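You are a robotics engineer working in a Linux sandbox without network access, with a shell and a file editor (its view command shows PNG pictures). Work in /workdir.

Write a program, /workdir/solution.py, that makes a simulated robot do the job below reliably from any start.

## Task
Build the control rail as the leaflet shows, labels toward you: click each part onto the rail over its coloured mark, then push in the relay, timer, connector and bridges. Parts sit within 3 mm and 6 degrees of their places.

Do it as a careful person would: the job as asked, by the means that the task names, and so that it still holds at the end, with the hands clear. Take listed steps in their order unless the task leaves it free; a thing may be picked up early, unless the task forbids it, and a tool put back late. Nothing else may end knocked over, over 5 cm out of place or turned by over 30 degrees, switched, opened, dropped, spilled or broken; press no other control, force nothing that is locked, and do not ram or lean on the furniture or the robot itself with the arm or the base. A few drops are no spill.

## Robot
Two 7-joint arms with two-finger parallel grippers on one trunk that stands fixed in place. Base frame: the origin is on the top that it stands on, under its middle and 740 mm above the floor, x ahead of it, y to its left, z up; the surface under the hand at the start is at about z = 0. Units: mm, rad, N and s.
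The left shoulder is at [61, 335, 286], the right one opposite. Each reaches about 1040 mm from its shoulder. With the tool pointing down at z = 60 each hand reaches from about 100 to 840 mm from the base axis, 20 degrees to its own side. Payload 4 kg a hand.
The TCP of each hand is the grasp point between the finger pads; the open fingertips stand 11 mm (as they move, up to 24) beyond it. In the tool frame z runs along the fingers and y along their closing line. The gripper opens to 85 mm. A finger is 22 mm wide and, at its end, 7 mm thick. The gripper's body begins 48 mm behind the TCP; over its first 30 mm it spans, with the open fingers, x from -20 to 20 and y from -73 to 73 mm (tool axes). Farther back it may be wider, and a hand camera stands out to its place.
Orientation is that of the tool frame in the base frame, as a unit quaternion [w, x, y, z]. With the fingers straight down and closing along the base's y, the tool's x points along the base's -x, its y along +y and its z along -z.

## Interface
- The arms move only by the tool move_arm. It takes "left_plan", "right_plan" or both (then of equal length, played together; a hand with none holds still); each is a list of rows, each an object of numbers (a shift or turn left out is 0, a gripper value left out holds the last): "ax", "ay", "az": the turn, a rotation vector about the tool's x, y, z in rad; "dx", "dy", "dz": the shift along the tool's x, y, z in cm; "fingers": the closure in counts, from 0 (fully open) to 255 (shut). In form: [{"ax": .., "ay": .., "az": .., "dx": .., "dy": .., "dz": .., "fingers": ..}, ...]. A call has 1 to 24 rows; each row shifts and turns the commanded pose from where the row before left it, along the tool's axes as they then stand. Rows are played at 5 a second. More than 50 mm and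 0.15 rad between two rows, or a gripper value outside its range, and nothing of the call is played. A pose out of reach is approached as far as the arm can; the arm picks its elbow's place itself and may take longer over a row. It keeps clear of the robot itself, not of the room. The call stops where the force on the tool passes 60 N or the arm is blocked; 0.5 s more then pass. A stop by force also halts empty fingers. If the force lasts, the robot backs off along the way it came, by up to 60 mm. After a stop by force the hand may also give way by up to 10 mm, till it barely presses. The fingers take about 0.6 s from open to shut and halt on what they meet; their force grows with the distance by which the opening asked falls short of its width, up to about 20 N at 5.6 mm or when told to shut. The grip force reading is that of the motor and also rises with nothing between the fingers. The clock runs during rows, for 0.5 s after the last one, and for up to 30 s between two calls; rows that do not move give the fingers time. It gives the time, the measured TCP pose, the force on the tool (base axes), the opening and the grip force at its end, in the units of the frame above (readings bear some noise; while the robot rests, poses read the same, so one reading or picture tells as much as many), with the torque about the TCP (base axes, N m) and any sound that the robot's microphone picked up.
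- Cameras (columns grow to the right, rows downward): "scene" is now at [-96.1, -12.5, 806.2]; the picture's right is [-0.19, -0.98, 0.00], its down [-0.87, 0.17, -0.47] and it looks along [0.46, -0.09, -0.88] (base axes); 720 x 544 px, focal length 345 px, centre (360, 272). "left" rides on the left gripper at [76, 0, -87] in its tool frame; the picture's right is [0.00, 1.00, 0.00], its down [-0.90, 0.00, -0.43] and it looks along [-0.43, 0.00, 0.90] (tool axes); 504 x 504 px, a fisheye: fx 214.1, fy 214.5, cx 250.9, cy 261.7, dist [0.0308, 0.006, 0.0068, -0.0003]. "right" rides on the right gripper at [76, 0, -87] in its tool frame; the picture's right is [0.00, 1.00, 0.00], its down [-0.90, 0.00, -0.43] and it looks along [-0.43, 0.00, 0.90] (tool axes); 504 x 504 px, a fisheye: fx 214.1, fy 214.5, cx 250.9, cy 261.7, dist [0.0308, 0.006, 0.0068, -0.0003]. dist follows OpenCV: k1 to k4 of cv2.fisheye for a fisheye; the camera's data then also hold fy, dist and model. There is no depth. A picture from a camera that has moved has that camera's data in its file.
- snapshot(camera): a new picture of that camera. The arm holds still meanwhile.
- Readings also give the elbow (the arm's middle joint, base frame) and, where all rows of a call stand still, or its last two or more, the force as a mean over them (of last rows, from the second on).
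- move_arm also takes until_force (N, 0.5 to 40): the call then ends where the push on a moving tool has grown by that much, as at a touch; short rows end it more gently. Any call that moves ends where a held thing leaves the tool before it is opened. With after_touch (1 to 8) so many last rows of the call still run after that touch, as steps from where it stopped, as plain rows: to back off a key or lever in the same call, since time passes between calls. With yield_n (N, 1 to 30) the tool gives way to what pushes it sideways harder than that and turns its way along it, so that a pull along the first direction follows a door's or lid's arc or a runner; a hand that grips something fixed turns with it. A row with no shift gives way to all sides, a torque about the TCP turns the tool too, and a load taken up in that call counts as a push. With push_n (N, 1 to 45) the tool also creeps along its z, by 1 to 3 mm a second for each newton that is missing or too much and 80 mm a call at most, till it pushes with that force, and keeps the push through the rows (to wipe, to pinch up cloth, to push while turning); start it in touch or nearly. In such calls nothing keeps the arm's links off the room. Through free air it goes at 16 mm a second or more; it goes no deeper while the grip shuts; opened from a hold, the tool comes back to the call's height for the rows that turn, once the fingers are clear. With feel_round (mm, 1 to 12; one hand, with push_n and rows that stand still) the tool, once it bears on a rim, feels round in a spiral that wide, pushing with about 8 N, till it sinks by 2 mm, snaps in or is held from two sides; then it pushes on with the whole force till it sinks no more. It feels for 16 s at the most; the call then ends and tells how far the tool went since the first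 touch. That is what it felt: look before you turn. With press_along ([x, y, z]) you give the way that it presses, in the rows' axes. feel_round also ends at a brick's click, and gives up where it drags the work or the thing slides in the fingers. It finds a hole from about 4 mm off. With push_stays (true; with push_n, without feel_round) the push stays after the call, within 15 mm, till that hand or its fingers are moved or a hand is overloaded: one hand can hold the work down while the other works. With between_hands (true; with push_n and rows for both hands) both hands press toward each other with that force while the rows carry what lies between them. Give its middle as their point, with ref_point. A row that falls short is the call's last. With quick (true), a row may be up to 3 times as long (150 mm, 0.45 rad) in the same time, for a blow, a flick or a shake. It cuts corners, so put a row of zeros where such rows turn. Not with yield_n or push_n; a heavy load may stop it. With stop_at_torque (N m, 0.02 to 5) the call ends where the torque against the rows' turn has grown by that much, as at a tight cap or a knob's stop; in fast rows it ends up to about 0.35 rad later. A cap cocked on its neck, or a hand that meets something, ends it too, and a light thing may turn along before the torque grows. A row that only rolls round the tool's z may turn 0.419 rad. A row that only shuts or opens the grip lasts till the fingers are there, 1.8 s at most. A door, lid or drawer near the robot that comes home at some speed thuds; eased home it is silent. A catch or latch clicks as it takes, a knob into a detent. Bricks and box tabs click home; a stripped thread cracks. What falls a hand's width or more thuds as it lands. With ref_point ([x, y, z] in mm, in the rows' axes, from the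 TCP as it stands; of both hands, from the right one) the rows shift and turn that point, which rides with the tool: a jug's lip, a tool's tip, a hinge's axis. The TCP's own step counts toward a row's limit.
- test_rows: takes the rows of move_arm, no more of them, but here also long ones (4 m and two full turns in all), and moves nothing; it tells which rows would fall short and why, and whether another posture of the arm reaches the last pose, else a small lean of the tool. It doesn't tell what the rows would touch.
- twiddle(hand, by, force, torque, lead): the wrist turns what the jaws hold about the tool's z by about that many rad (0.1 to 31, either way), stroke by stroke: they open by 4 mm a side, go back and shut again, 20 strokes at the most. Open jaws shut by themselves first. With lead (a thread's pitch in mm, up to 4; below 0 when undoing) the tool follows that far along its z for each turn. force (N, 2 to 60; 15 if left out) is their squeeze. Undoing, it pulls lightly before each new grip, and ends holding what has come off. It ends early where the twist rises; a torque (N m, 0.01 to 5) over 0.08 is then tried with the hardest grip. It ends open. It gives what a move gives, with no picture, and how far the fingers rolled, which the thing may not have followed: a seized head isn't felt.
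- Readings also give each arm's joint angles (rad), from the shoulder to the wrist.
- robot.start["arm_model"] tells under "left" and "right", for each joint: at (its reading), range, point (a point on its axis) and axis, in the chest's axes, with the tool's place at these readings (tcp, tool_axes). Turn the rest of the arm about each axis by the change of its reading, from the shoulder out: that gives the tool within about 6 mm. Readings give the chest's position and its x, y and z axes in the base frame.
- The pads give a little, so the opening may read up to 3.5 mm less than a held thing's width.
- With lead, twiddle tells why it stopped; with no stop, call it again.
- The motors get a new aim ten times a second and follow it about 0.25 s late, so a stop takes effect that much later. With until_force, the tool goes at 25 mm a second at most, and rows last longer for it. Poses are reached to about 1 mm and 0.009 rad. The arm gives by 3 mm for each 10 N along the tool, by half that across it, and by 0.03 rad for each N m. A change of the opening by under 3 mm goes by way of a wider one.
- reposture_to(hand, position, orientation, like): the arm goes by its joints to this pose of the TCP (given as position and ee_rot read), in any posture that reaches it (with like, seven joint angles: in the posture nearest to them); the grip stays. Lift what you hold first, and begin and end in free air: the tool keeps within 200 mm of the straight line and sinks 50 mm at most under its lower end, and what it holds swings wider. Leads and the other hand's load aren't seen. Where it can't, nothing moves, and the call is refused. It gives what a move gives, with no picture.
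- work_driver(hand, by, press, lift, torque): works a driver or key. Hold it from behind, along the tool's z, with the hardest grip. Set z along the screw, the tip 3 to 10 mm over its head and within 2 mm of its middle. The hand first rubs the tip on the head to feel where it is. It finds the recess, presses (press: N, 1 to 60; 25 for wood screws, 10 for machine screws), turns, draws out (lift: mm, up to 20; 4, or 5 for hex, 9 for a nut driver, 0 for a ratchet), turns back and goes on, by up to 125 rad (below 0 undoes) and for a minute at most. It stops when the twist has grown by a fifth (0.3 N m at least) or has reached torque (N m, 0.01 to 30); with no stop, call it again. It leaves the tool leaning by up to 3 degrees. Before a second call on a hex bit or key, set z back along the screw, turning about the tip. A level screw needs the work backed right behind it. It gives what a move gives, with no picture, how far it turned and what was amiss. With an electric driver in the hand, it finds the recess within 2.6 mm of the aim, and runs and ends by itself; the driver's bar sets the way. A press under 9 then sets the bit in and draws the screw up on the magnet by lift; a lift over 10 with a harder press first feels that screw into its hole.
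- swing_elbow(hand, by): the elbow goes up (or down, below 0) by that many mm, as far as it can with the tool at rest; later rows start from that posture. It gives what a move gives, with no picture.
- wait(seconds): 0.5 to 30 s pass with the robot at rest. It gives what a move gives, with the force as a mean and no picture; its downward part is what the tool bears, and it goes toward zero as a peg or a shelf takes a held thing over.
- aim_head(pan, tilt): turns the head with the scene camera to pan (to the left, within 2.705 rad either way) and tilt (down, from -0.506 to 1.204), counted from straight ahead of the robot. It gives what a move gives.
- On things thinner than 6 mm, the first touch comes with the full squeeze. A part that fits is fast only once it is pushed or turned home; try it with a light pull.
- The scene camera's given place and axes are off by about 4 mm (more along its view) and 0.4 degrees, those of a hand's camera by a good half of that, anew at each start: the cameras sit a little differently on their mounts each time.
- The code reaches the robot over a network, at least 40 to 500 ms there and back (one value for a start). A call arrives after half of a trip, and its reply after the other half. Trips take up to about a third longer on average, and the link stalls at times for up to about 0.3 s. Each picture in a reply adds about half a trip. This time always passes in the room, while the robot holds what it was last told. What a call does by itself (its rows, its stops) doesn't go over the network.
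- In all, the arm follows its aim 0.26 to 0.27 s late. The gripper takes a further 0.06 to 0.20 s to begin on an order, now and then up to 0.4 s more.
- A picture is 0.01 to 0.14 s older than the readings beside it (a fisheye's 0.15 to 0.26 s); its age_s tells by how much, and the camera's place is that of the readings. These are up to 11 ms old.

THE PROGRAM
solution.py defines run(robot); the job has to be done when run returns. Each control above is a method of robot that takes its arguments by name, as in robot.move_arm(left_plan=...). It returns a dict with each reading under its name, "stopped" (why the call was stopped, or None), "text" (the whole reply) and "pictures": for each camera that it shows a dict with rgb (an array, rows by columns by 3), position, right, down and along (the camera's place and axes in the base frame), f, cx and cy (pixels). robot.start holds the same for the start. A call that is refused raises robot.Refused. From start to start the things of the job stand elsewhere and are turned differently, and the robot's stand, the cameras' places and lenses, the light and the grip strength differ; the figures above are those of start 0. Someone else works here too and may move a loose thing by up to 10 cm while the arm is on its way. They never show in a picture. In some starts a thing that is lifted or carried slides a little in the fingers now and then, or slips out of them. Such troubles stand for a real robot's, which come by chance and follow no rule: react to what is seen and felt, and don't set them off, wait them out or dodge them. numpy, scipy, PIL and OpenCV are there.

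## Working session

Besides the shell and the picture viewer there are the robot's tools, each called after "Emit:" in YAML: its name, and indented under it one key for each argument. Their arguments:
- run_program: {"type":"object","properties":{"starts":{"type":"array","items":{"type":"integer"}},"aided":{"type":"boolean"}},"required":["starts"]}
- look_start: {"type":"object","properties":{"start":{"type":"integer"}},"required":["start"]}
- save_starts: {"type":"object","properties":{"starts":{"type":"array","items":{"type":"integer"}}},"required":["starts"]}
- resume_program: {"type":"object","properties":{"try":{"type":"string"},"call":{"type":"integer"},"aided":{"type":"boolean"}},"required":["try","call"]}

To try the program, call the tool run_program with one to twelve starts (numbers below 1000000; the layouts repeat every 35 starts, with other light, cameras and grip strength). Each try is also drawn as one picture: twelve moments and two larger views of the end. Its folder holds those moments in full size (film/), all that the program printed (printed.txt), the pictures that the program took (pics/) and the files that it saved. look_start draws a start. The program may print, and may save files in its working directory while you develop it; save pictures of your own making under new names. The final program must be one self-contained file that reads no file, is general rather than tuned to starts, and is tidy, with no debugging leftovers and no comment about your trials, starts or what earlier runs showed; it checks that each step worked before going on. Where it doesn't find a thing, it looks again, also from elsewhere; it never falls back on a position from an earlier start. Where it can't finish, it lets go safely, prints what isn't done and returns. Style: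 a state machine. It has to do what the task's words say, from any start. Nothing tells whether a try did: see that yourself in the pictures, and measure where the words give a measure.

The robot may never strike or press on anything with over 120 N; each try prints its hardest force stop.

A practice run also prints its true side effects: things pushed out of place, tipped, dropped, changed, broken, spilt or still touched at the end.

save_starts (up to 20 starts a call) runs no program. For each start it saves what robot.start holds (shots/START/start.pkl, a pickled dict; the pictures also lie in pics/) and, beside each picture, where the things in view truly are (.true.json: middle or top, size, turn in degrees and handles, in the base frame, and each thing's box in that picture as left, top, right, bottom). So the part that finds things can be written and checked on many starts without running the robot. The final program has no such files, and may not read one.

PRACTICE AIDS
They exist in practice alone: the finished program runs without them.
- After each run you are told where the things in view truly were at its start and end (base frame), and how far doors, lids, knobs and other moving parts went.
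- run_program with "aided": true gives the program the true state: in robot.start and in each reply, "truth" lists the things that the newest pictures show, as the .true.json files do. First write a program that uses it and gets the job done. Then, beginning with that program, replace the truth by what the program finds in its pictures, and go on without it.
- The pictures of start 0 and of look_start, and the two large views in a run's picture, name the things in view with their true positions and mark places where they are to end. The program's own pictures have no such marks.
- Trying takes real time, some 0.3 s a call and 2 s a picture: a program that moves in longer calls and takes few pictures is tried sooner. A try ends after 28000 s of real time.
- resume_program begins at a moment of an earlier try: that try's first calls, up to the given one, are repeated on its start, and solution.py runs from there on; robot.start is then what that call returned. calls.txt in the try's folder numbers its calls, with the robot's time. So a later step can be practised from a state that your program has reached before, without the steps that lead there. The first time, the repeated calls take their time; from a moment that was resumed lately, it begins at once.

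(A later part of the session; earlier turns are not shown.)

Emit:
run_program:
  starts: [49,51,53,76,89,98,36,37,38,39,42,44]
  aided: true

```text
start 49: the program ran to its end; ended at 1657 s after 981 calls; force stops 0; side effects: none; picture: runs/022_start49/film.png
truly, at the start (base frame, mm): red bridge middle [500.0, 418.0, 5.0], turned 85.0 degrees; red bridge middle [487.0, 306.0, 5.0], turned 95.0 degrees; blue bridge middle [183.0, 476.0, 5.0], turned -40.0 degrees; power supply middle [98.0, -87.0, 28.0], turned 14.0 degrees; circuit breaker middle [493.0, -318.0, 32.0], turned -28.0 degrees; black relay socket middle [409.0, 84.0, 14.0], turned 19.0 degrees; teal timer socket middle [435.0, -49.0, 14.0], turned 68.0 degrees; grey rail terminal middle [389.0, 509.0, 23.0], turned -153.0 degrees; grey rail terminal middle [179.0, 13.0, 23.0], turned 138.0 degrees; grey rail terminal middle [560.0, 298.0, 23.0], turned -10.0 degrees; grey rail terminal middle [150.0, 184.0, 23.0], turned 104.0 degrees; blue rail terminal middle [618.0, 381.0, 23.0], turned 133.0 degrees; blue rail terminal middle [351.0, 206.0, 23.0], turned -95.0 degrees; green rail terminal middle [385.0, 444.0, 23.0], turned -136.0 degrees; green rail terminal middle [326.0, 513.0, 23.0], turned 108.0 degrees; end stop middle [167.0, 379.0, 19.0], turned 59.0 degrees
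truly, at the end (base frame, mm): red bridge middle [310.0, -9.0, 62.0], turned 90.0 degrees; red bridge middle [309.0, 15.0, 62.0], turned 90.0 degrees; blue bridge middle [310.0, -34.0, 62.0], turned 90.0 degrees; power supply middle [310.0, 112.0, 42.0], turned -90.0 degrees; circuit breaker middle [310.0, 82.0, 45.0], turned -90.0 degrees; black relay socket middle [310.0, 62.0, 28.0], turned 90.0 degrees; teal timer socket middle [310.0, 40.0, 28.0], turned 90.0 degrees; grey rail terminal middle [310.0, 10.0, 37.0], turned 90.0 degrees; grey rail terminal middle [310.0, 22.0, 37.0], turned 90.0 degrees; grey rail terminal middle [310.0, -15.0, 37.0], turned -89.0 degrees; grey rail terminal middle [310.0, -3.0, 37.0], turned 90.0 degrees; blue rail terminal middle [310.0, -28.0, 37.0], turned 90.0 degrees; blue rail terminal middle [310.0, -40.0, 37.0], turned -90.0 degrees; green rail terminal middle [310.0, -52.0, 37.0], turned 90.0 degrees; green rail terminal middle [310.0, -65.0, 37.0], turned -90.0 degrees; end stop middle [310.0, -76.0, 33.0], turned 90.0 degrees
insert 155: the breaker has slid in the hand
grasp 668: the left hand did not get to [ 188. -296.   65.]
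The control rail is built.
sim 1656 s, cpu 103 s, calls 980, views 137

start 51: the program ran to its end; ended at 1438 s after 919 calls; force stops 0; side effects: none; picture: runs/022_start51/film.png
truly, at the start (base frame, mm): red bridge middle [554.0, 268.0, 5.0], turned -154.0 degrees; red bridge middle [129.0, 108.0, 5.0], turned -119.0 degrees; blue bridge middle [437.0, 106.0, 5.0], turned 35.0 degrees; power supply middle [424.0, -100.0, 28.0], turned 119.0 degrees; circuit breaker middle [278.0, -511.0, 32.0], turned -35.0 degrees; black relay socket middle [142.0, -274.0, 14.0], turned -169.0 degrees; teal timer socket middle [348.0, -469.0, 14.0], turned 120.0 degrees; grey rail terminal middle [290.0, 433.0, 23.0], turned 86.0 degrees; grey rail terminal middle [121.0, -10.0, 23.0], turned -50.0 degrees; grey rail terminal middle [545.0, 226.0, 23.0], turned -87.0 degrees; grey rail terminal middle [421.0, -8.0, 23.0], turned 57.0 degrees; blue rail terminal middle [385.0, 439.0, 23.0], turned -112.0 degrees; blue rail terminal middle [118.0, 179.0, 23.0], turned 38.0 degrees; green rail terminal middle [556.0, 403.0, 23.0], turned 38.0 degrees; green rail terminal middle [458.0, 166.0, 23.0], turned -175.0 degrees; end stop middle [207.0, 116.0, 19.0], turned 95.0 degrees
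truly, at the end (base frame, mm): red bridge middle [309.0, -60.0, 62.0], turned 90.0 degrees; red bridge middle [310.0, -35.0, 62.0], turned 90.0 degrees; blue bridge middle [309.0, -84.0, 62.0], turned 90.0 degrees; power supply middle [310.0, 62.0, 42.0], turned -90.0 degrees; circuit breaker middle [310.0, 32.0, 45.0], turned -90.0 degrees; black relay socket middle [310.0, 12.0, 28.0], turned -90.0 degrees; teal timer socket middle [310.0, -11.0, 28.0], turned 90.0 degrees; grey rail terminal middle [310.0, -65.0, 37.0], turned -91.0 degrees; grey rail terminal middle [310.0, -53.0, 37.0], turned -91.0 degrees; grey rail terminal middle [310.0, -40.0, 37.0], turned 90.0 degrees; grey rail terminal middle [310.0, -28.0, 37.0], turned 90.0 degrees; blue rail terminal middle [310.0, -78.0, 37.0], turned 90.0 degrees; blue rail terminal middle [310.0, -90.0, 37.0], turned 90.0 degrees; green rail terminal middle [310.0, -115.0, 37.0], turned -90.0 degrees; green rail terminal middle [310.0, -102.0, 37.0], turned 90.0 degrees; end stop middle [310.0, -126.0, 33.0], turned 90.0 degrees
carry 300: the grey terminal has slid in the hand
grasp 725: the fingers closed to 0 mm on the red bridge
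The control rail is built.
sim 1438 s, cpu 81 s, calls 919, views 132

start 53: the program ran to its end; ended at 1593 s after 976 calls; force stops 0; side effects: none; picture: runs/022_start53/film.png
truly, at the start (base frame, mm): red bridge middle [436.0, 173.0, 5.0], turned 78.0 degrees; red bridge middle [165.0, 476.0, 5.0], turned 97.0 degrees; blue bridge middle [219.0, 323.0, 5.0], turned -180.0 degrees; power supply middle [435.0, 20.0, 28.0], turned 41.0 degrees; circuit breaker middle [196.0, -307.0, 32.0], turned -72.0 degrees; black relay socket middle [517.0, -274.0, 14.0], turned 135.0 degrees; teal timer socket middle [88.0, -130.0, 14.0], turned -166.0 degrees; grey rail terminal middle [313.0, 587.0, 23.0], turned -140.0 degrees; grey rail terminal middle [544.0, 365.0, 23.0], turned 106.0 degrees; grey rail terminal middle [511.0, 414.0, 23.0], turned 100.0 degrees; grey rail terminal middle [483.0, 512.0, 23.0], turned 2.0 degrees; blue rail terminal middle [402.0, 591.0, 23.0], turned -176.0 degrees; blue rail terminal middle [213.0, 257.0, 23.0], turned 21.0 degrees; green rail terminal middle [455.0, 117.0, 23.0], turned 169.0 degrees; green rail terminal middle [233.0, 594.0, 23.0], turned -68.0 degrees; end stop middle [183.0, 190.0, 19.0], turned 56.0 degrees
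truly, at the end (base frame, mm): red bridge middle [311.0, 116.0, 62.0], turned 90.0 degrees; red bridge middle [311.0, 91.0, 62.0], turned 90.0 degrees; blue bridge middle [310.0, 67.0, 62.0], turned 90.0 degrees; power supply middle [310.0, 212.0, 42.0], turned -90.0 degrees; circuit breaker middle [310.0, 182.0, 45.0], turned -90.0 degrees; black relay socket middle [310.0, 162.0, 28.0], turned 90.0 degrees; teal timer socket middle [310.0, 140.0, 28.0], turned -90.0 degrees; grey rail terminal middle [310.0, 85.0, 37.0], turned 90.0 degrees; grey rail terminal middle [310.0, 122.0, 37.0], turned 90.0 degrees; grey rail terminal middle [310.0, 110.0, 37.0], turned 90.0 degrees; grey rail terminal middle [310.0, 97.0, 37.0], turned -90.0 degrees; blue rail terminal middle [310.0, 72.0, 37.0], turned 90.0 degrees; blue rail terminal middle [310.0, 60.0, 37.0], turned -90.0 degrees; green rail terminal middle [310.0, 48.0, 37.0], turned 90.0 degrees; green rail terminal middle [310.0, 35.0, 37.0], turned 90.0 degrees; end stop middle [310.0, 24.0, 33.0], turned 90.0 degrees
approach 118: the left arm finds no way to [ 198. -312.  110.]
approach 118: the left arm finds no way to [ 198. -312.  110.]
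approach 122: the left arm finds no way to [ 196. -307.  110.]
approach 126: the left arm finds no way to [ 198. -312.  110.]
grasp 235: the fingers closed to 0 mm on the teal socket
carry 562: the green terminal has slid in the hand
The control rail is built.
sim 1593 s, cpu 110 s, calls 961, views 137

start 76: the program ran to its end; ended at 1561 s after 891 calls; force stops 0; side effects: none; picture: runs/022_start76/film.png
truly, at the start (base frame, mm): red bridge middle [446.0, -31.0, 5.0], turned -166.0 degrees; red bridge middle [515.0, 216.0, 5.0], turned 62.0 degrees; blue bridge middle [105.0, 86.0, 5.0], turned 169.0 degrees; power supply middle [539.0, -523.0, 28.0], turned -175.0 degrees; circuit breaker middle [391.0, -607.0, 32.0], turned 74.0 degrees; black relay socket middle [159.0, -410.0, 14.0], turned 5.0 degrees; teal timer socket middle [428.0, -236.0, 14.0], turned -15.0 degrees; grey rail terminal middle [139.0, -136.0, 23.0], turned 87.0 degrees; grey rail terminal middle [249.0, 274.0, 23.0], turned -68.0 degrees; grey rail terminal middle [174.0, 32.0, 23.0], turned -165.0 degrees; grey rail terminal middle [398.0, 258.0, 23.0], turned -38.0 degrees; blue rail terminal middle [429.0, -126.0, 23.0], turned -111.0 degrees; blue rail terminal middle [217.0, 191.0, 23.0], turned 29.0 degrees; green rail terminal middle [556.0, 133.0, 23.0], turned -40.0 degrees; green rail terminal middle [200.0, -141.0, 23.0], turned 153.0 degrees; end stop middle [412.0, -78.0, 19.0], turned 96.0 degrees
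truly, at the end (base frame, mm): red bridge middle [310.0, -185.0, 62.0], turned 90.0 degrees; red bridge middle [310.0, -209.0, 62.0], turned 90.0 degrees; blue bridge middle [310.0, -234.0, 62.0], turned 90.0 degrees; power supply middle [310.0, -88.0, 42.0], turned -90.0 degrees; circuit breaker middle [310.0, -118.0, 45.0], turned -90.0 degrees; black relay socket middle [310.0, -138.0, 28.0], turned 90.0 degrees; teal timer socket middle [310.0, -161.0, 28.0], turned 90.0 degrees; grey rail terminal middle [310.0, -190.0, 37.0], turned -91.0 degrees; grey rail terminal middle [310.0, -215.0, 37.0], turned -90.0 degrees; grey rail terminal middle [310.0, -203.0, 37.0], turned -90.0 degrees; grey rail terminal middle [310.0, -178.0, 37.0], turned -90.0 degrees; blue rail terminal middle [310.0, -227.0, 37.0], turned -90.0 degrees; blue rail terminal middle [310.0, -240.0, 37.0], turned -89.0 degrees; green rail terminal middle [310.0, -265.0, 37.0], turned -90.0 degrees; green rail terminal middle [310.0, -252.0, 37.0], turned -90.0 degrees; end stop middle [310.0, -276.0, 33.0], turned 90.0 degrees
The control rail is built.
sim 1561 s, cpu 79 s, calls 891, views 126

start 89: the program ran to its end; ended at 1267 s after 855 calls; force stops 0; side effects: none; picture: runs/022_start89/film.png
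truly, at the start (base frame, mm): red bridge middle [197.0, -138.0, 5.0], turned 145.0 degrees; red bridge middle [215.0, -76.0, 5.0], turned -93.0 degrees; blue bridge middle [92.0, 170.0, 5.0], turned -127.0 degrees; power supply middle [479.0, -428.0, 28.0], turned 114.0 degrees; circuit breaker middle [464.0, -500.0, 32.0], turned -18.0 degrees; black relay socket middle [385.0, -450.0, 18.0], turned -90.0 degrees; teal timer socket middle [148.0, -307.0, 14.0], turned -154.0 degrees; grey rail terminal middle [456.0, 251.0, 23.0], turned -97.0 degrees; grey rail terminal middle [55.0, 99.0, 23.0], turned -138.0 degrees; grey rail terminal middle [145.0, 68.0, 23.0], turned -34.0 degrees; grey rail terminal middle [358.0, 331.0, 23.0], turned 59.0 degrees; blue rail terminal middle [134.0, -62.0, 23.0], turned 6.0 degrees; blue rail terminal middle [322.0, 190.0, 27.0], turned -90.0 degrees; green rail terminal middle [491.0, 133.0, 23.0], turned -14.0 degrees; green rail terminal middle [437.0, -62.0, 23.0], turned 127.0 degrees; end stop middle [168.0, -50.0, 19.0], turned -5.0 degrees
truly, at the end (base frame, mm): red bridge middle [309.0, -184.0, 62.0], turned 90.0 degrees; red bridge middle [309.0, -209.0, 62.0], turned -90.0 degrees; blue bridge middle [310.0, -234.0, 62.0], turned -90.0 degrees; power supply middle [310.0, -88.0, 42.0], turned -90.0 degrees; circuit breaker middle [310.0, -118.0, 45.0], turned -90.0 degrees; black relay socket middle [310.0, -138.0, 28.0], turned -90.0 degrees; teal timer socket middle [310.0, -160.0, 28.0], turned 90.0 degrees; grey rail terminal middle [310.0, -178.0, 37.0], turned -90.0 degrees; grey rail terminal middle [310.0, -215.0, 37.0], turned -90.0 degrees; grey rail terminal middle [310.0, -203.0, 37.0],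 turned -90.0 degrees; grey rail terminal middle [310.0, -190.0, 37.0], turned -90.0 degrees; blue rail terminal middle [310.0, -228.0, 37.0], turned 90.0 degrees; blue rail terminal middle [310.0, -240.0, 37.0], turned -89.0 degrees; green rail terminal middle [310.0, -265.0, 37.0], turned -90.0 degrees; green rail terminal middle [310.0, -252.0, 37.0], turned 90.0 degrees; end stop middle [310.0, -276.0, 33.0], turned 90.0 degrees
The control rail is built.
sim 1267 s, cpu 94 s, calls 855, views 125

start 98: the program ran to its end; ended at 1441 s after 969 calls; force stops 0; side effects: none; picture: runs/022_start98/film.png
truly, at the start (base frame, mm): red bridge middle [99.0, 215.0, 5.0], turned 62.0 degrees; red bridge middle [212.0, -161.0, 5.0], turned 166.0 degrees; blue bridge middle [444.0, -54.0, 5.0], turned -18.0 degrees; power supply middle [436.0, -241.0, 28.0], turned 79.0 degrees; circuit breaker middle [162.0, -350.0, 32.0], turned -74.0 degrees; black relay socket middle [438.0, -142.0, 14.0], turned -133.0 degrees; teal timer socket middle [175.0, -280.0, 14.0], turned -87.0 degrees; grey rail terminal middle [121.0, 9.0, 23.0], turned 46.0 degrees; grey rail terminal middle [613.0, 116.0, 23.0], turned 39.0 degrees; grey rail terminal middle [119.0, 116.0, 23.0], turned -155.0 degrees; grey rail terminal middle [167.0, 102.0, 23.0], turned -166.0 degrees; blue rail terminal middle [216.0, 269.0, 23.0], turned -78.0 degrees; blue rail terminal middle [97.0, -38.0, 23.0], turned 88.0 degrees; green rail terminal middle [564.0, 265.0, 23.0], turned 83.0 degrees; green rail terminal middle [322.0, 118.0, 27.0], turned -90.0 degrees; end stop middle [530.0, 95.0, 19.0], turned -4.0 degrees
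truly, at the end (base frame, mm): red bridge middle [309.0, -210.0, 62.0], turned 90.0 degrees; red bridge middle [310.0, -184.0, 62.0], turned 90.0 degrees; blue bridge middle [309.0, -233.0, 62.0], turned -91.0 degrees; power supply middle [310.0, -88.0, 42.0], turned -90.0 degrees; circuit breaker middle [310.0, -118.0, 45.0], turned -90.0 degrees; black relay socket middle [310.0, -138.0, 28.0], turned -90.0 degrees; teal timer socket middle [310.0, -161.0, 28.0], turned 90.0 degrees; grey rail terminal middle [310.0, -190.0, 37.0], turned -90.0 degrees; grey rail terminal middle [310.0, -178.0, 37.0], turned -90.0 degrees; grey rail terminal middle [310.0, -215.0, 37.0], turned 90.0 degrees; grey rail terminal middle [310.0, -203.0, 37.0], turned 90.0 degrees; blue rail terminal middle [310.0, -228.0, 37.0], turned -90.0 degrees; blue rail terminal middle [310.0, -240.0, 37.0], turned -90.0 degrees; green rail terminal middle [310.0, -252.0, 37.0], turned 90.0 degrees; green rail terminal middle [310.0, -265.0, 37.0], turned -90.0 degrees; end stop middle [310.0, -276.0, 33.0], turned -90.0 degrees
The control rail is built.
sim 1441 s, cpu 127 s, calls 969, views 133

start 36: the program ran to its end; ended at 1967 s after 1051 calls; force stops 0; side effects: none; picture: runs/022_start36/film.png
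truly, at the start (base frame, mm): red bridge middle [528.0, 210.0, 5.0], turned 169.0 degrees; red bridge middle [166.0, -113.0, 5.0], turned 56.0 degrees; blue bridge middle [641.0, 181.0, 5.0], turned 85.0 degrees; power supply middle [423.0, -115.0, 28.0], turned 157.0 degrees; circuit breaker middle [161.0, -243.0, 32.0], turned 4.0 degrees; black relay socket middle [205.0, -380.0, 14.0], turned -20.0 degrees; teal timer socket middle [362.0, -545.0, 14.0], turned 14.0 degrees; grey rail terminal middle [111.0, 77.0, 23.0], turned 45.0 degrees; grey rail terminal middle [199.0, 65.0, 23.0], turned 103.0 degrees; grey rail terminal middle [475.0, 189.0, 23.0], turned -139.0 degrees; grey rail terminal middle [404.0, 17.0, 23.0], turned 160.0 degrees; blue rail terminal middle [471.0, 366.0, 23.0], turned 147.0 degrees; blue rail terminal middle [409.0, 353.0, 23.0], turned 58.0 degrees; green rail terminal middle [180.0, 140.0, 23.0], turned 12.0 degrees; green rail terminal middle [89.0, 142.0, 23.0], turned 170.0 degrees; end stop middle [152.0, 280.0, 19.0], turned 31.0 degrees
truly, at the end (base frame, mm): red bridge middle [310.0, -84.0, 62.0], turned 90.0 degrees; red bridge middle [310.0, -109.0, 62.0], turned -90.0 degrees; blue bridge middle [310.0, -134.0, 62.0], turned 90.0 degrees; power supply middle [310.0, 12.0, 42.0], turned -90.0 degrees; circuit breaker middle [310.0, -18.0, 45.0], turned -90.0 degrees; black relay socket middle [310.0, -39.0, 28.0], turned 90.0 degrees; teal timer socket middle [310.0, -61.0, 28.0], turned 90.0 degrees; grey rail terminal middle [310.0, -115.0, 37.0], turned 89.0 degrees; grey rail terminal middle [310.0, -78.0, 37.0], turned 90.0 degrees; grey rail terminal middle [310.0, -90.0, 37.0], turned -90.0 degrees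; grey rail terminal middle [310.0, -103.0, 37.0], turned 90.0 degrees; blue rail terminal middle [310.0, -127.0, 37.0], turned 90.0 degrees; blue rail terminal middle [310.0, -140.0, 37.0], turned -90.0 degrees; green rail terminal middle [310.0, -152.0, 37.0], turned 90.0 degrees; green rail terminal middle [310.0, -165.0, 37.0], turned 90.0 degrees; end stop middle [310.0, -176.0, 33.0], turned -90.0 degrees
carry 483: the green terminal has slid in the hand
grasp 502: the right hand was stopped on its way up: stoppe
grasp 794: the right hand did not get to [ 554. -379.   42.
The control rail is built.
sim 1967 s, cpu 123 s, calls 1051, views 146

start 37: the program ran to its end; ended at 1764 s after 1005 calls; force stops 0; side effects: none; picture: runs/022_start37/film.png
truly, at the start (base frame, mm): red bridge middle [293.0, 308.0, 16.0], turned -180.0 degrees; red bridge middle [120.0, -64.0, 5.0], turned 151.0 degrees; blue bridge middle [328.0, 65.0, 5.0], turned 25.0 degrees; power supply middle [345.0, -72.0, 28.0], turned 136.0 degrees; circuit breaker middle [232.0, -461.0, 32.0], turned -75.0 degrees; black relay socket middle [26.0, -105.0, 14.0], turned -64.0 degrees; teal timer socket middle [435.0, -239.0, 14.0], turned 84.0 degrees; grey rail terminal middle [407.0, 324.0, 23.0], turned 107.0 degrees; grey rail terminal middle [38.0, 212.0, 23.0], turned 56.0 degrees; grey rail terminal middle [63.0, 436.0, 23.0], turned -5.0 degrees; grey rail terminal middle [405.0, 422.0, 23.0], turned -179.0 degrees; blue rail terminal middle [97.0, 133.0, 23.0], turned 106.0 degrees; blue rail terminal middle [338.0, 132.0, 23.0], turned 129.0 degrees; green rail terminal middle [148.0, 479.0, 23.0], turned -84.0 degrees; green rail terminal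 middle [-62.0, 152.0, 23.0], turned 165.0 degrees; end stop middle [254.0, 484.0, 19.0], turned -17.0 degrees
truly, at the end (base frame, mm): red bridge middle [210.0, 16.0, 62.0], turned 90.0 degrees; red bridge middle [210.0, -9.0, 62.0], turned 90.0 degrees; blue bridge middle [210.0, -34.0, 62.0], turned -90.0 degrees; power supply middle [210.0, 112.0, 42.0], turned -90.0 degrees; circuit breaker middle [210.0, 82.0, 45.0], turned -90.0 degrees; black relay socket middle [210.0, 62.0, 28.0], turned -90.0 degrees; teal timer socket middle [210.0, 39.0, 28.0], turned 90.0 degrees; grey rail terminal middle [210.0, 10.0, 37.0], turned -90.0 degrees; grey rail terminal middle [210.0, -3.0, 37.0], turned 90.0 degrees; grey rail terminal middle [210.0, -15.0, 37.0], turned -90.0 degrees; grey rail terminal middle [210.0, 22.0, 37.0], turned 90.0 degrees; blue rail terminal middle [210.0, -40.0, 37.0], turned 90.0 degrees; blue rail terminal middle [210.0, -28.0, 37.0], turned 90.0 degrees; green rail terminal middle [210.0, -65.0, 37.0], turned -90.0 degrees; green rail terminal middle [210.0, -52.0, 37.0], turned 90.0 degrees; end stop middle [210.0, -76.0, 33.0], turned -90.0 degrees
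The control rail is built.
sim 1764 s, cpu 122 s, calls 1005, views 136

start 38: the program ran to its end; ended at 1587 s after 903 calls; force stops 0; side effects: none; picture: runs/022_start38/film.png
truly, at the start (base frame, mm): red bridge middle [242.0, 394.0, 5.0], turned -15.0 degrees; red bridge middle [87.0, 254.0, 5.0], turned -1.0 degrees; blue bridge middle [268.0, 103.0, 5.0], turned 173.0 degrees; power supply middle [569.0, -335.0, 28.0], turned -16.0 degrees; circuit breaker middle [428.0, -183.0, 32.0], turned 129.0 degrees; black relay socket middle [432.0, -98.0, 14.0], turned -113.0 degrees; teal timer socket middle [410.0, -543.0, 14.0], turned -98.0 degrees; grey rail terminal middle [465.0, 343.0, 23.0], turned 102.0 degrees; grey rail terminal middle [382.0, 425.0, 23.0], turned -84.0 degrees; grey rail terminal middle [408.0, 182.0, 27.0], turned -90.0 degrees; grey rail terminal middle [568.0, 213.0, 23.0], turned 9.0 degrees; blue rail terminal middle [484.0, 240.0, 23.0], turned 86.0 degrees; blue rail terminal middle [439.0, 52.0, 23.0], turned -137.0 degrees; green rail terminal middle [88.0, 35.0, 23.0], turned -147.0 degrees; green rail terminal middle [188.0, 49.0, 23.0], turned -166.0 degrees; end stop middle [185.0, 124.0, 19.0], turned -35.0 degrees
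truly, at the end (base frame, mm): red bridge middle [310.0, -84.0, 62.0], turned 90.0 degrees; red bridge middle [310.0, -109.0, 62.0], turned -90.0 degrees; blue bridge middle [309.0, -134.0, 62.0], turned 90.0 degrees; power supply middle [310.0, 12.0, 42.0], turned -90.0 degrees; circuit breaker middle [310.0, -18.0, 45.0], turned -90.0 degrees; black relay socket middle [310.0, -38.0, 28.0], turned -90.0 degrees; teal timer socket middle [310.0, -60.0, 28.0], turned -90.0 degrees; grey rail terminal middle [310.0, -90.0, 37.0], turned 90.0 degrees; grey rail terminal middle [310.0, -103.0, 37.0], turned -90.0 degrees; grey rail terminal middle [310.0, -78.0, 37.0], turned -89.0 degrees; grey rail terminal middle [310.0, -115.0, 37.0], turned 90.0 degrees; blue rail terminal middle [310.0, -127.0, 37.0], turned 90.0 degrees; blue rail terminal middle [310.0, -140.0, 37.0], turned -90.0 degrees; green rail terminal middle [310.0, -165.0, 37.0], turned 91.0 degrees; green rail terminal middle [310.0, -152.0, 37.0], turned -90.0 degrees; end stop middle [310.0, -176.0, 33.0], turned -90.0 degrees
grasp 698: the fingers closed to 0 mm on the red bridge
The control rail is built.
sim 1587 s, cpu 110 s, calls 903, views 132

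start 39: the program ran to its end; ended at 1754 s after 1069 calls; force stops 0; side effects: none; picture: runs/022_start39/film.png
truly, at the start (base frame, mm): red bridge middle [462.0, 283.0, 5.0], turned -65.0 degrees; red bridge middle [566.0, 491.0, 5.0], turned 89.0 degrees; blue bridge middle [71.0, 462.0, 5.0], turned -75.0 degrees; power supply middle [235.0, -316.0, 28.0], turned -32.0 degrees; circuit breaker middle [445.0, -340.0, 32.0], turned 62.0 degrees; black relay socket middle [190.0, -203.0, 14.0], turned -177.0 degrees; teal timer socket middle [190.0, 44.0, 14.0], turned -166.0 degrees; grey rail terminal middle [182.0, 370.0, 23.0], turned -84.0 degrees; grey rail terminal middle [47.0, 245.0, 23.0], turned 91.0 degrees; grey rail terminal middle [606.0, 375.0, 23.0], turned -159.0 degrees; grey rail terminal middle [175.0, 268.0, 23.0], turned -69.0 degrees; blue rail terminal middle [521.0, 359.0, 23.0], turned -31.0 degrees; blue rail terminal middle [429.0, 597.0, 23.0], turned -114.0 degrees; green rail terminal middle [186.0, 166.0, 23.0], turned 172.0 degrees; green rail terminal middle [455.0, 220.0, 23.0], turned 109.0 degrees; end stop middle [205.0, 568.0, 19.0], turned 150.0 degrees
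truly, at the end (base frame, mm): red bridge middle [309.0, 91.0, 62.0], turned 90.0 degrees; red bridge middle [310.0, 116.0, 62.0], turned 92.0 degrees; blue bridge middle [310.0, 67.0, 62.0], turned -90.0 degrees; power supply middle [310.0, 212.0, 42.0], turned -90.0 degrees; circuit breaker middle [310.0, 182.0, 45.0], turned -90.0 degrees; black relay socket middle [310.0, 161.0, 28.0], turned 90.0 degrees; teal timer socket middle [310.0, 139.0, 28.0], turned -90.0 degrees; grey rail terminal middle [310.0, 97.0, 37.0], turned 90.0 degrees; grey rail terminal middle [310.0, 85.0, 37.0], turned 90.0 degrees; grey rail terminal middle [310.0, 110.0, 37.0], turned -90.0 degrees; grey rail terminal middle [310.0, 122.0, 37.0], turned -90.0 degrees; blue rail terminal middle [310.0, 73.0, 37.0], turned -90.0 degrees; blue rail terminal middle [310.0, 60.0, 37.0], turned -90.0 degrees; green rail terminal middle [310.0, 35.0, 37.0], turned 90.0 degrees; green rail terminal middle [310.0, 48.0, 37.0], turned 90.0 degrees; end stop middle [310.0, 24.0, 33.0], turned 90.0 degrees
approach 400: the right arm finds no way to [ 46. 248. 112.]
grasp 798: the fingers closed to 0 mm on the red bridge
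insert 931: the red bridge has slid in the hand
The control rail is built.
sim 1754 s, cpu 132 s, calls 1062, views 141

start 42: the program ran to its end; ended at 1370 s after 893 calls; force stops 0; side effects: none; picture: runs/022_start42/film.png
truly, at the start (base frame, mm): red bridge middle [508.0, 206.0, 5.0], turned -131.0 degrees; red bridge middle [183.0, 152.0, 5.0], turned -70.0 degrees; blue bridge middle [294.0, 256.0, 5.0], turned 6.0 degrees; power supply middle [153.0, -394.0, 28.0], turned -97.0 degrees; circuit breaker middle [321.0, -614.0, 32.0], turned 171.0 degrees; black relay socket middle [203.0, -296.0, 14.0], turned -9.0 degrees; teal timer socket middle [426.0, -177.0, 14.0], turned 49.0 degrees; grey rail terminal middle [571.0, 122.0, 23.0], turned 1.0 degrees; grey rail terminal middle [167.0, -82.0, 23.0], turned -167.0 degrees; grey rail terminal middle [126.0, -40.0, 23.0], turned 163.0 degrees; grey rail terminal middle [222.0, 126.0, 23.0], turned -170.0 degrees; blue rail terminal middle [80.0, 57.0, 23.0], turned -124.0 degrees; blue rail terminal middle [168.0, 256.0, 23.0], turned 147.0 degrees; green rail terminal middle [516.0, 59.0, 23.0], turned -89.0 degrees; green rail terminal middle [495.0, 96.0, 23.0], turned 96.0 degrees; end stop middle [277.0, 299.0, 19.0], turned -129.0 degrees
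truly, at the end (base frame, mm): red bridge middle [309.0, -184.0, 62.0], turned 90.0 degrees; red bridge middle [309.0, -209.0, 62.0], turned 90.0 degrees; blue bridge middle [309.0, -234.0, 62.0], turned -90.0 degrees; power supply middle [310.0, -88.0, 42.0], turned -90.0 degrees; circuit breaker middle [310.0, -117.0, 45.0], turned -90.0 degrees; black relay socket middle [310.0, -139.0, 28.0], turned -91.0 degrees; teal timer socket middle [310.0, -161.0, 28.0], turned 89.0 degrees; grey rail terminal middle [310.0, -178.0, 37.0], turned -91.0 degrees; grey rail terminal middle [310.0, -190.0, 37.0], turned -90.0 degrees; grey rail terminal middle [310.0, -202.0, 37.0], turned 90.0 degrees; grey rail terminal middle [310.0, -215.0, 37.0], turned 90.0 degrees; blue rail terminal middle [310.0, -227.0, 37.0], turned 90.0 degrees; blue rail terminal middle [310.0, -240.0, 37.0], turned 89.0 degrees; green rail terminal middle [310.0, -264.0, 37.0], turned -90.0 degrees; green rail terminal middle [310.0, -252.0, 37.0], turned 90.0 degrees; end stop middle [310.0, -276.0, 33.0], turned 89.0 degrees
approach 93: the power supply is not where it was
The control rail is built.
sim 1370 s, cpu 81 s, calls 893, views 129

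start 44: the program ran to its end; ended at 1969 s after 1106 calls; force stops 0; side effects: none; picture: runs/022_start44/film.png
truly, at the start (base frame, mm): red bridge middle [512.0, 370.0, 5.0], turned 76.0 degrees; red bridge middle [410.0, -23.0, 5.0], turned -99.0 degrees; blue bridge middle [116.0, 38.0, 5.0], turned 35.0 degrees; power supply middle [533.0, -382.0, 28.0], turned 112.0 degrees; circuit breaker middle [167.0, -219.0, 32.0], turned 160.0 degrees; black relay socket middle [346.0, -556.0, 14.0], turned 141.0 degrees; teal timer socket middle [424.0, -186.0, 14.0], turned -127.0 degrees; grey rail terminal middle [516.0, 217.0, 23.0], turned -171.0 degrees; grey rail terminal middle [528.0, 311.0, 23.0], turned -25.0 degrees; grey rail terminal middle [435.0, -86.0, 23.0], turned -70.0 degrees; grey rail terminal middle [114.0, 111.0, 23.0], turned 160.0 degrees; blue rail terminal middle [423.0, 38.0, 23.0], turned -133.0 degrees; blue rail terminal middle [205.0, 367.0, 23.0], turned 120.0 degrees; green rail terminal middle [228.0, 112.0, 23.0], turned -97.0 degrees; green rail terminal middle [284.0, 372.0, 23.0], turned -147.0 degrees; end stop middle [87.0, 196.0, 19.0], turned -24.0 degrees
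truly, at the end (base frame, mm): red bridge middle [309.0, -109.0, 62.0], turned 90.0 degrees; red bridge middle [309.0, -84.0, 62.0], turned 90.0 degrees; blue bridge middle [309.0, -134.0, 62.0], turned 90.0 degrees; power supply middle [310.0, 12.0, 42.0], turned -90.0 degrees; circuit breaker middle [310.0, -18.0, 45.0], turned -90.0 degrees; black relay socket middle [310.0, -38.0, 28.0], turned -90.0 degrees; teal timer socket middle [310.0, -60.0, 28.0], turned -90.0 degrees; grey rail terminal middle [310.0, -115.0, 37.0], turned -90.0 degrees; grey rail terminal middle [310.0, -103.0, 37.0], turned -90.0 degrees; grey rail terminal middle [310.0, -78.0, 37.0], turned -90.0 degrees; grey rail terminal middle [310.0, -90.0, 37.0], turned 90.0 degrees; blue rail terminal middle [310.0, -127.0, 37.0], turned -90.0 degrees; blue rail terminal middle [310.0, -140.0, 37.0], turned -90.0 degrees; green rail terminal middle [310.0, -152.0, 37.0], turned -90.0 degrees; green rail terminal middle [310.0, -165.0, 37.0], turned -90.0 degrees; end stop middle [310.0, -176.0, 33.0], turned -90.0 degrees
carry 165: the black socket has slid in the hand
insert 381: the grey terminal has slid in the hand
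insert 503: the blue terminal has slid in the hand
insert 627: the green terminal has slid in the hand
carry 745: the right arm was stopped: stopped (right hand):
The control rail is built.
sim 1969 s, cpu 154 s, calls 1106, views 156
```

View /workdir/runs/022_start44/film.png

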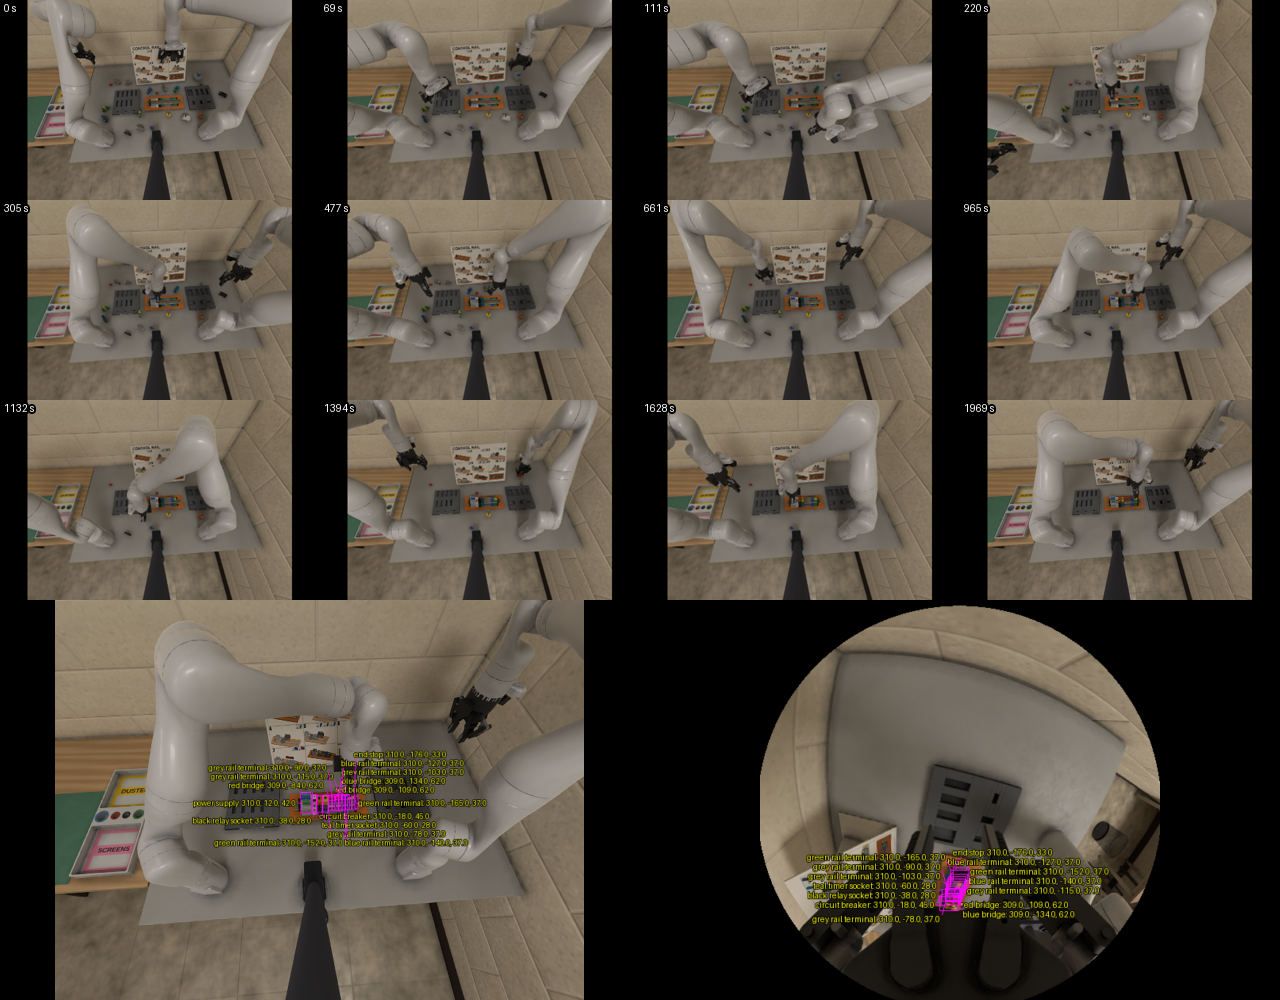

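```bash
cd /workdir; ls runs/022_start44 | grep -v "pkl" ; ls runs/022_start44/film; grep -c . runs/022_start44/printed.txt; for r in runs/022_*; do echo $r; grep -h "SETBACK\|REFUSED\|BUG" $r/log.txt | cut -c1-170; done
```

```text
calls.txt
film
film.png
log.txt
pics
printed.txt
solution.py
00_0s.png
01_69s.png
02_111s.png
03_220s.png
04_305s.png
05_477s.png
06_661s.png
07_965s.png
08_1132s.png
09_1394s.png
10_1628s.png
11_1969s.png
7
runs/022_start36
SETBACK the green terminal has slid in the hand
SETBACK the right hand was stopped on its way up: stopped in row 5 (right hand): the held thing left the tool; the commanded pose is now the measured one
SETBACK the right hand did not get to [ 554. -379.   42.]: stopped in row 4 (right hand): the force on the tool changed by as much as was asked; the commanded pose now li
runs/022_start37
runs/022_start38
SETBACK the fingers closed to 0 mm on the red bridge
runs/022_start39
   REFUSED reposture_to right [ 251. -319.  363.] it found no way there; nothing moved [ 2.45 -0.23  0.51  2.43  0.63  1.91  2.05] from [0.857, 0.054, -0.161, 1.948, 0.01
   REFUSED reposture_to right [ 46. 248. 112.] it found no way there; nothing moved [ 1.34  0.7  -0.43  1.62  0.49  0.66  2.7 ] from [0.794, 0.136, -0.274, 1.752, 0.255, 
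   REFUSED reposture_to right [ 46. 248. 112.] it found no way there; nothing moved [ 1.34  0.7  -0.43  1.62  0.49  0.66  2.7 ] from [0.883, -0.201, -0.03, 1.799, -0.009,
   REFUSED reposture_to right [ 46. 248. 112.] it found no way there; nothing moved [ 1.34  0.7  -0.43  1.62  0.49  0.66  2.7 ] from [0.965, -0.199, -0.021, 1.799, -0.003
   REFUSED reposture_to right [ 46. 248. 112.] it found no way there; nothing moved [ 1.34  0.7  -0.43  1.62  0.49  0.66  2.7 ] from [1.063, -0.03, -0.112, 1.73, 0.119, 1
   REFUSED reposture_to right [ 46. 248. 112.] it found no way there; nothing moved [ 1.34  0.7  -0.43  1.62  0.49  0.66  2.7 ] from [1.127, 0.099, -0.194, 1.676, 0.216, 
SETBACK the right arm finds no way to [ 46. 248. 112.]
   REFUSED reposture_to right [ 251. -333.  363.] it found no way there; nothing moved [ 2.37 -0.23  0.51  2.43  0.63  1.91  0.73] from [0.525, 0.059, -0.183, 1.941, 0.01
SETBACK the fingers closed to 0 mm on the red bridge
SETBACK the red bridge has slid in the hand
runs/022_start42
SETBACK the power supply is not where it was
runs/022_start44
SETBACK the black socket has slid in the hand
SETBACK the grey terminal has slid in the hand
SETBACK the blue terminal has slid in the hand
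SETBACK the green terminal has slid in the hand
SETBACK the right arm was stopped: stopped (right hand): the held thing left the tool; the commanded pose is now the measured one
runs/022_start49
SETBACK the breaker has slid in the hand
   REFUSED reposture_to right [ -16. -161.  348.] it found no way there; nothing moved [-2.05 -0.12  0.5   2.43  0.63  1.79  0.91] from [-1.55, -0.278, 0.522, 2.047, 0.31
SETBACK the left hand did not get to [ 188. -296.   65.]: it fell short
runs/022_start51
SETBACK the grey terminal has slid in the hand
SETBACK the fingers closed to 0 mm on the red bridge
runs/022_start53
   REFUSED reposture_to left [ 198. -312.  110.] it found no way there; nothing moved [ 1.36  1.01  0.    0.86 -0.    1.28 -0.1 ] from [1.688, 0.922, -0.33, 0.805, 0.264,
   REFUSED reposture_to left [ -16. -306.  214.] it found no way there; nothing moved [ 1.61  0.88 -0.25  0.8   0.2   1.46 -0.12] from [1.688, 0.922, -0.33, 0.805, 0.264,
   REFUSED reposture_to left [ 198. -312.  110.] it found no way there; nothing moved [ 1.36  1.01  0.    0.86 -0.    1.28 -0.1 ] from [1.618, 0.688, -0.36, 1.08, 0.066, 
   REFUSED reposture_to left [ -45. -278.  262.] it found no way there; nothing moved [ 1.55  0.71 -0.27  1.    0.05  1.33 -0.14] from [1.618, 0.688, -0.36, 1.08, 0.066, 
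   REFUSED reposture_to left [  39. -246.  390.] it found no way there; nothing moved [ 1.49  0.55 -0.18  0.87  0.03  1.57 -0.13] from [1.618, 0.688, -0.36, 1.08, 0.066, 
SETBACK the left arm finds no way to [ 198. -312.  110.]
SETBACK the left arm finds no way to [ 198. -312.  110.]
   REFUSED reposture_to left [ 196. -307.  110.] it found no way there; nothing moved [ 1.36  0.99  0.    0.89 -0.    1.26 -1.67] from [1.564, 0.471, -0.243, 0.922, 0.035
   REFUSED reposture_to left [  21. -245.  386.] it found no way there; nothing moved [ 1.51  0.54 -0.18  0.89  0.03  1.55 -0.81] from [1.564, 0.471, -0.243, 0.922, 0.035
   REFUSED reposture_to left [ 196. -307.  110.] it found no way there; nothing moved [ 1.36  0.99  0.    0.89 -0.    1.26 -1.67] from [1.562, 0.421, -0.246, 0.89, 0.038,
   REFUSED reposture_to left [ 196. -307.  110.] it found no way there; nothing moved [ 1.36  0.99  0.    0.89 -0.    1.26 -1.67] from [1.927, 0.225, -0.01, 0.452, 0.527,
   REFUSED reposture_to left [ 196. -307.  110.] it found no way there; nothing moved [ 1.36  0.99  0.    0.89 -0.    1.26 -1.67] from [1.627, 0.552, -0.037, 0.644, 0.279
SETBACK the left arm finds no way to [ 196. -307.  110.]
   REFUSED reposture_to left [ 198. -312.  110.] it found no way there; nothing moved [ 1.36  1.01  0.    0.86 -0.    1.28 -0.1 ] from [1.627, 0.552, -0.037, 0.644, 0.279
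   REFUSED reposture_to left [ 198. -312.  110.] it found no way there; nothing moved [ 1.36  1.01  0.    0.86 -0.    1.28 -0.1 ] from [1.527, 0.367, -0.093, 0.6, 0.243, 
   REFUSED reposture_to left [ 198. -312.  110.] it found no way there; nothing moved [ 1.36  1.01  0.    0.86 -0.    1.28 -0.1 ] from [1.456, 0.384, -0.133, 0.607, 0.216
   REFUSED reposture_to left [ 198. -312.  110.] it found no way there; nothing moved [ 1.36  1.01  0.    0.86 -0.    1.28 -0.1 ] from [1.587, 0.147, 0.176, 0.497, 0.213,
   REFUSED reposture_to left [ 198. -312.  110.] it found no way there; nothing moved [ 1.36  1.01  0.    0.86 -0.    1.28 -0.1 ] from [1.468, 0.515, 0.077, 0.661, 0.115,
SETBACK the left arm finds no way to [ 198. -312.  110.]
SETBACK the fingers closed to 0 mm on the teal socket
SETBACK the green terminal has slid in the hand
runs/022_start76
runs/022_start89
runs/022_start98
```

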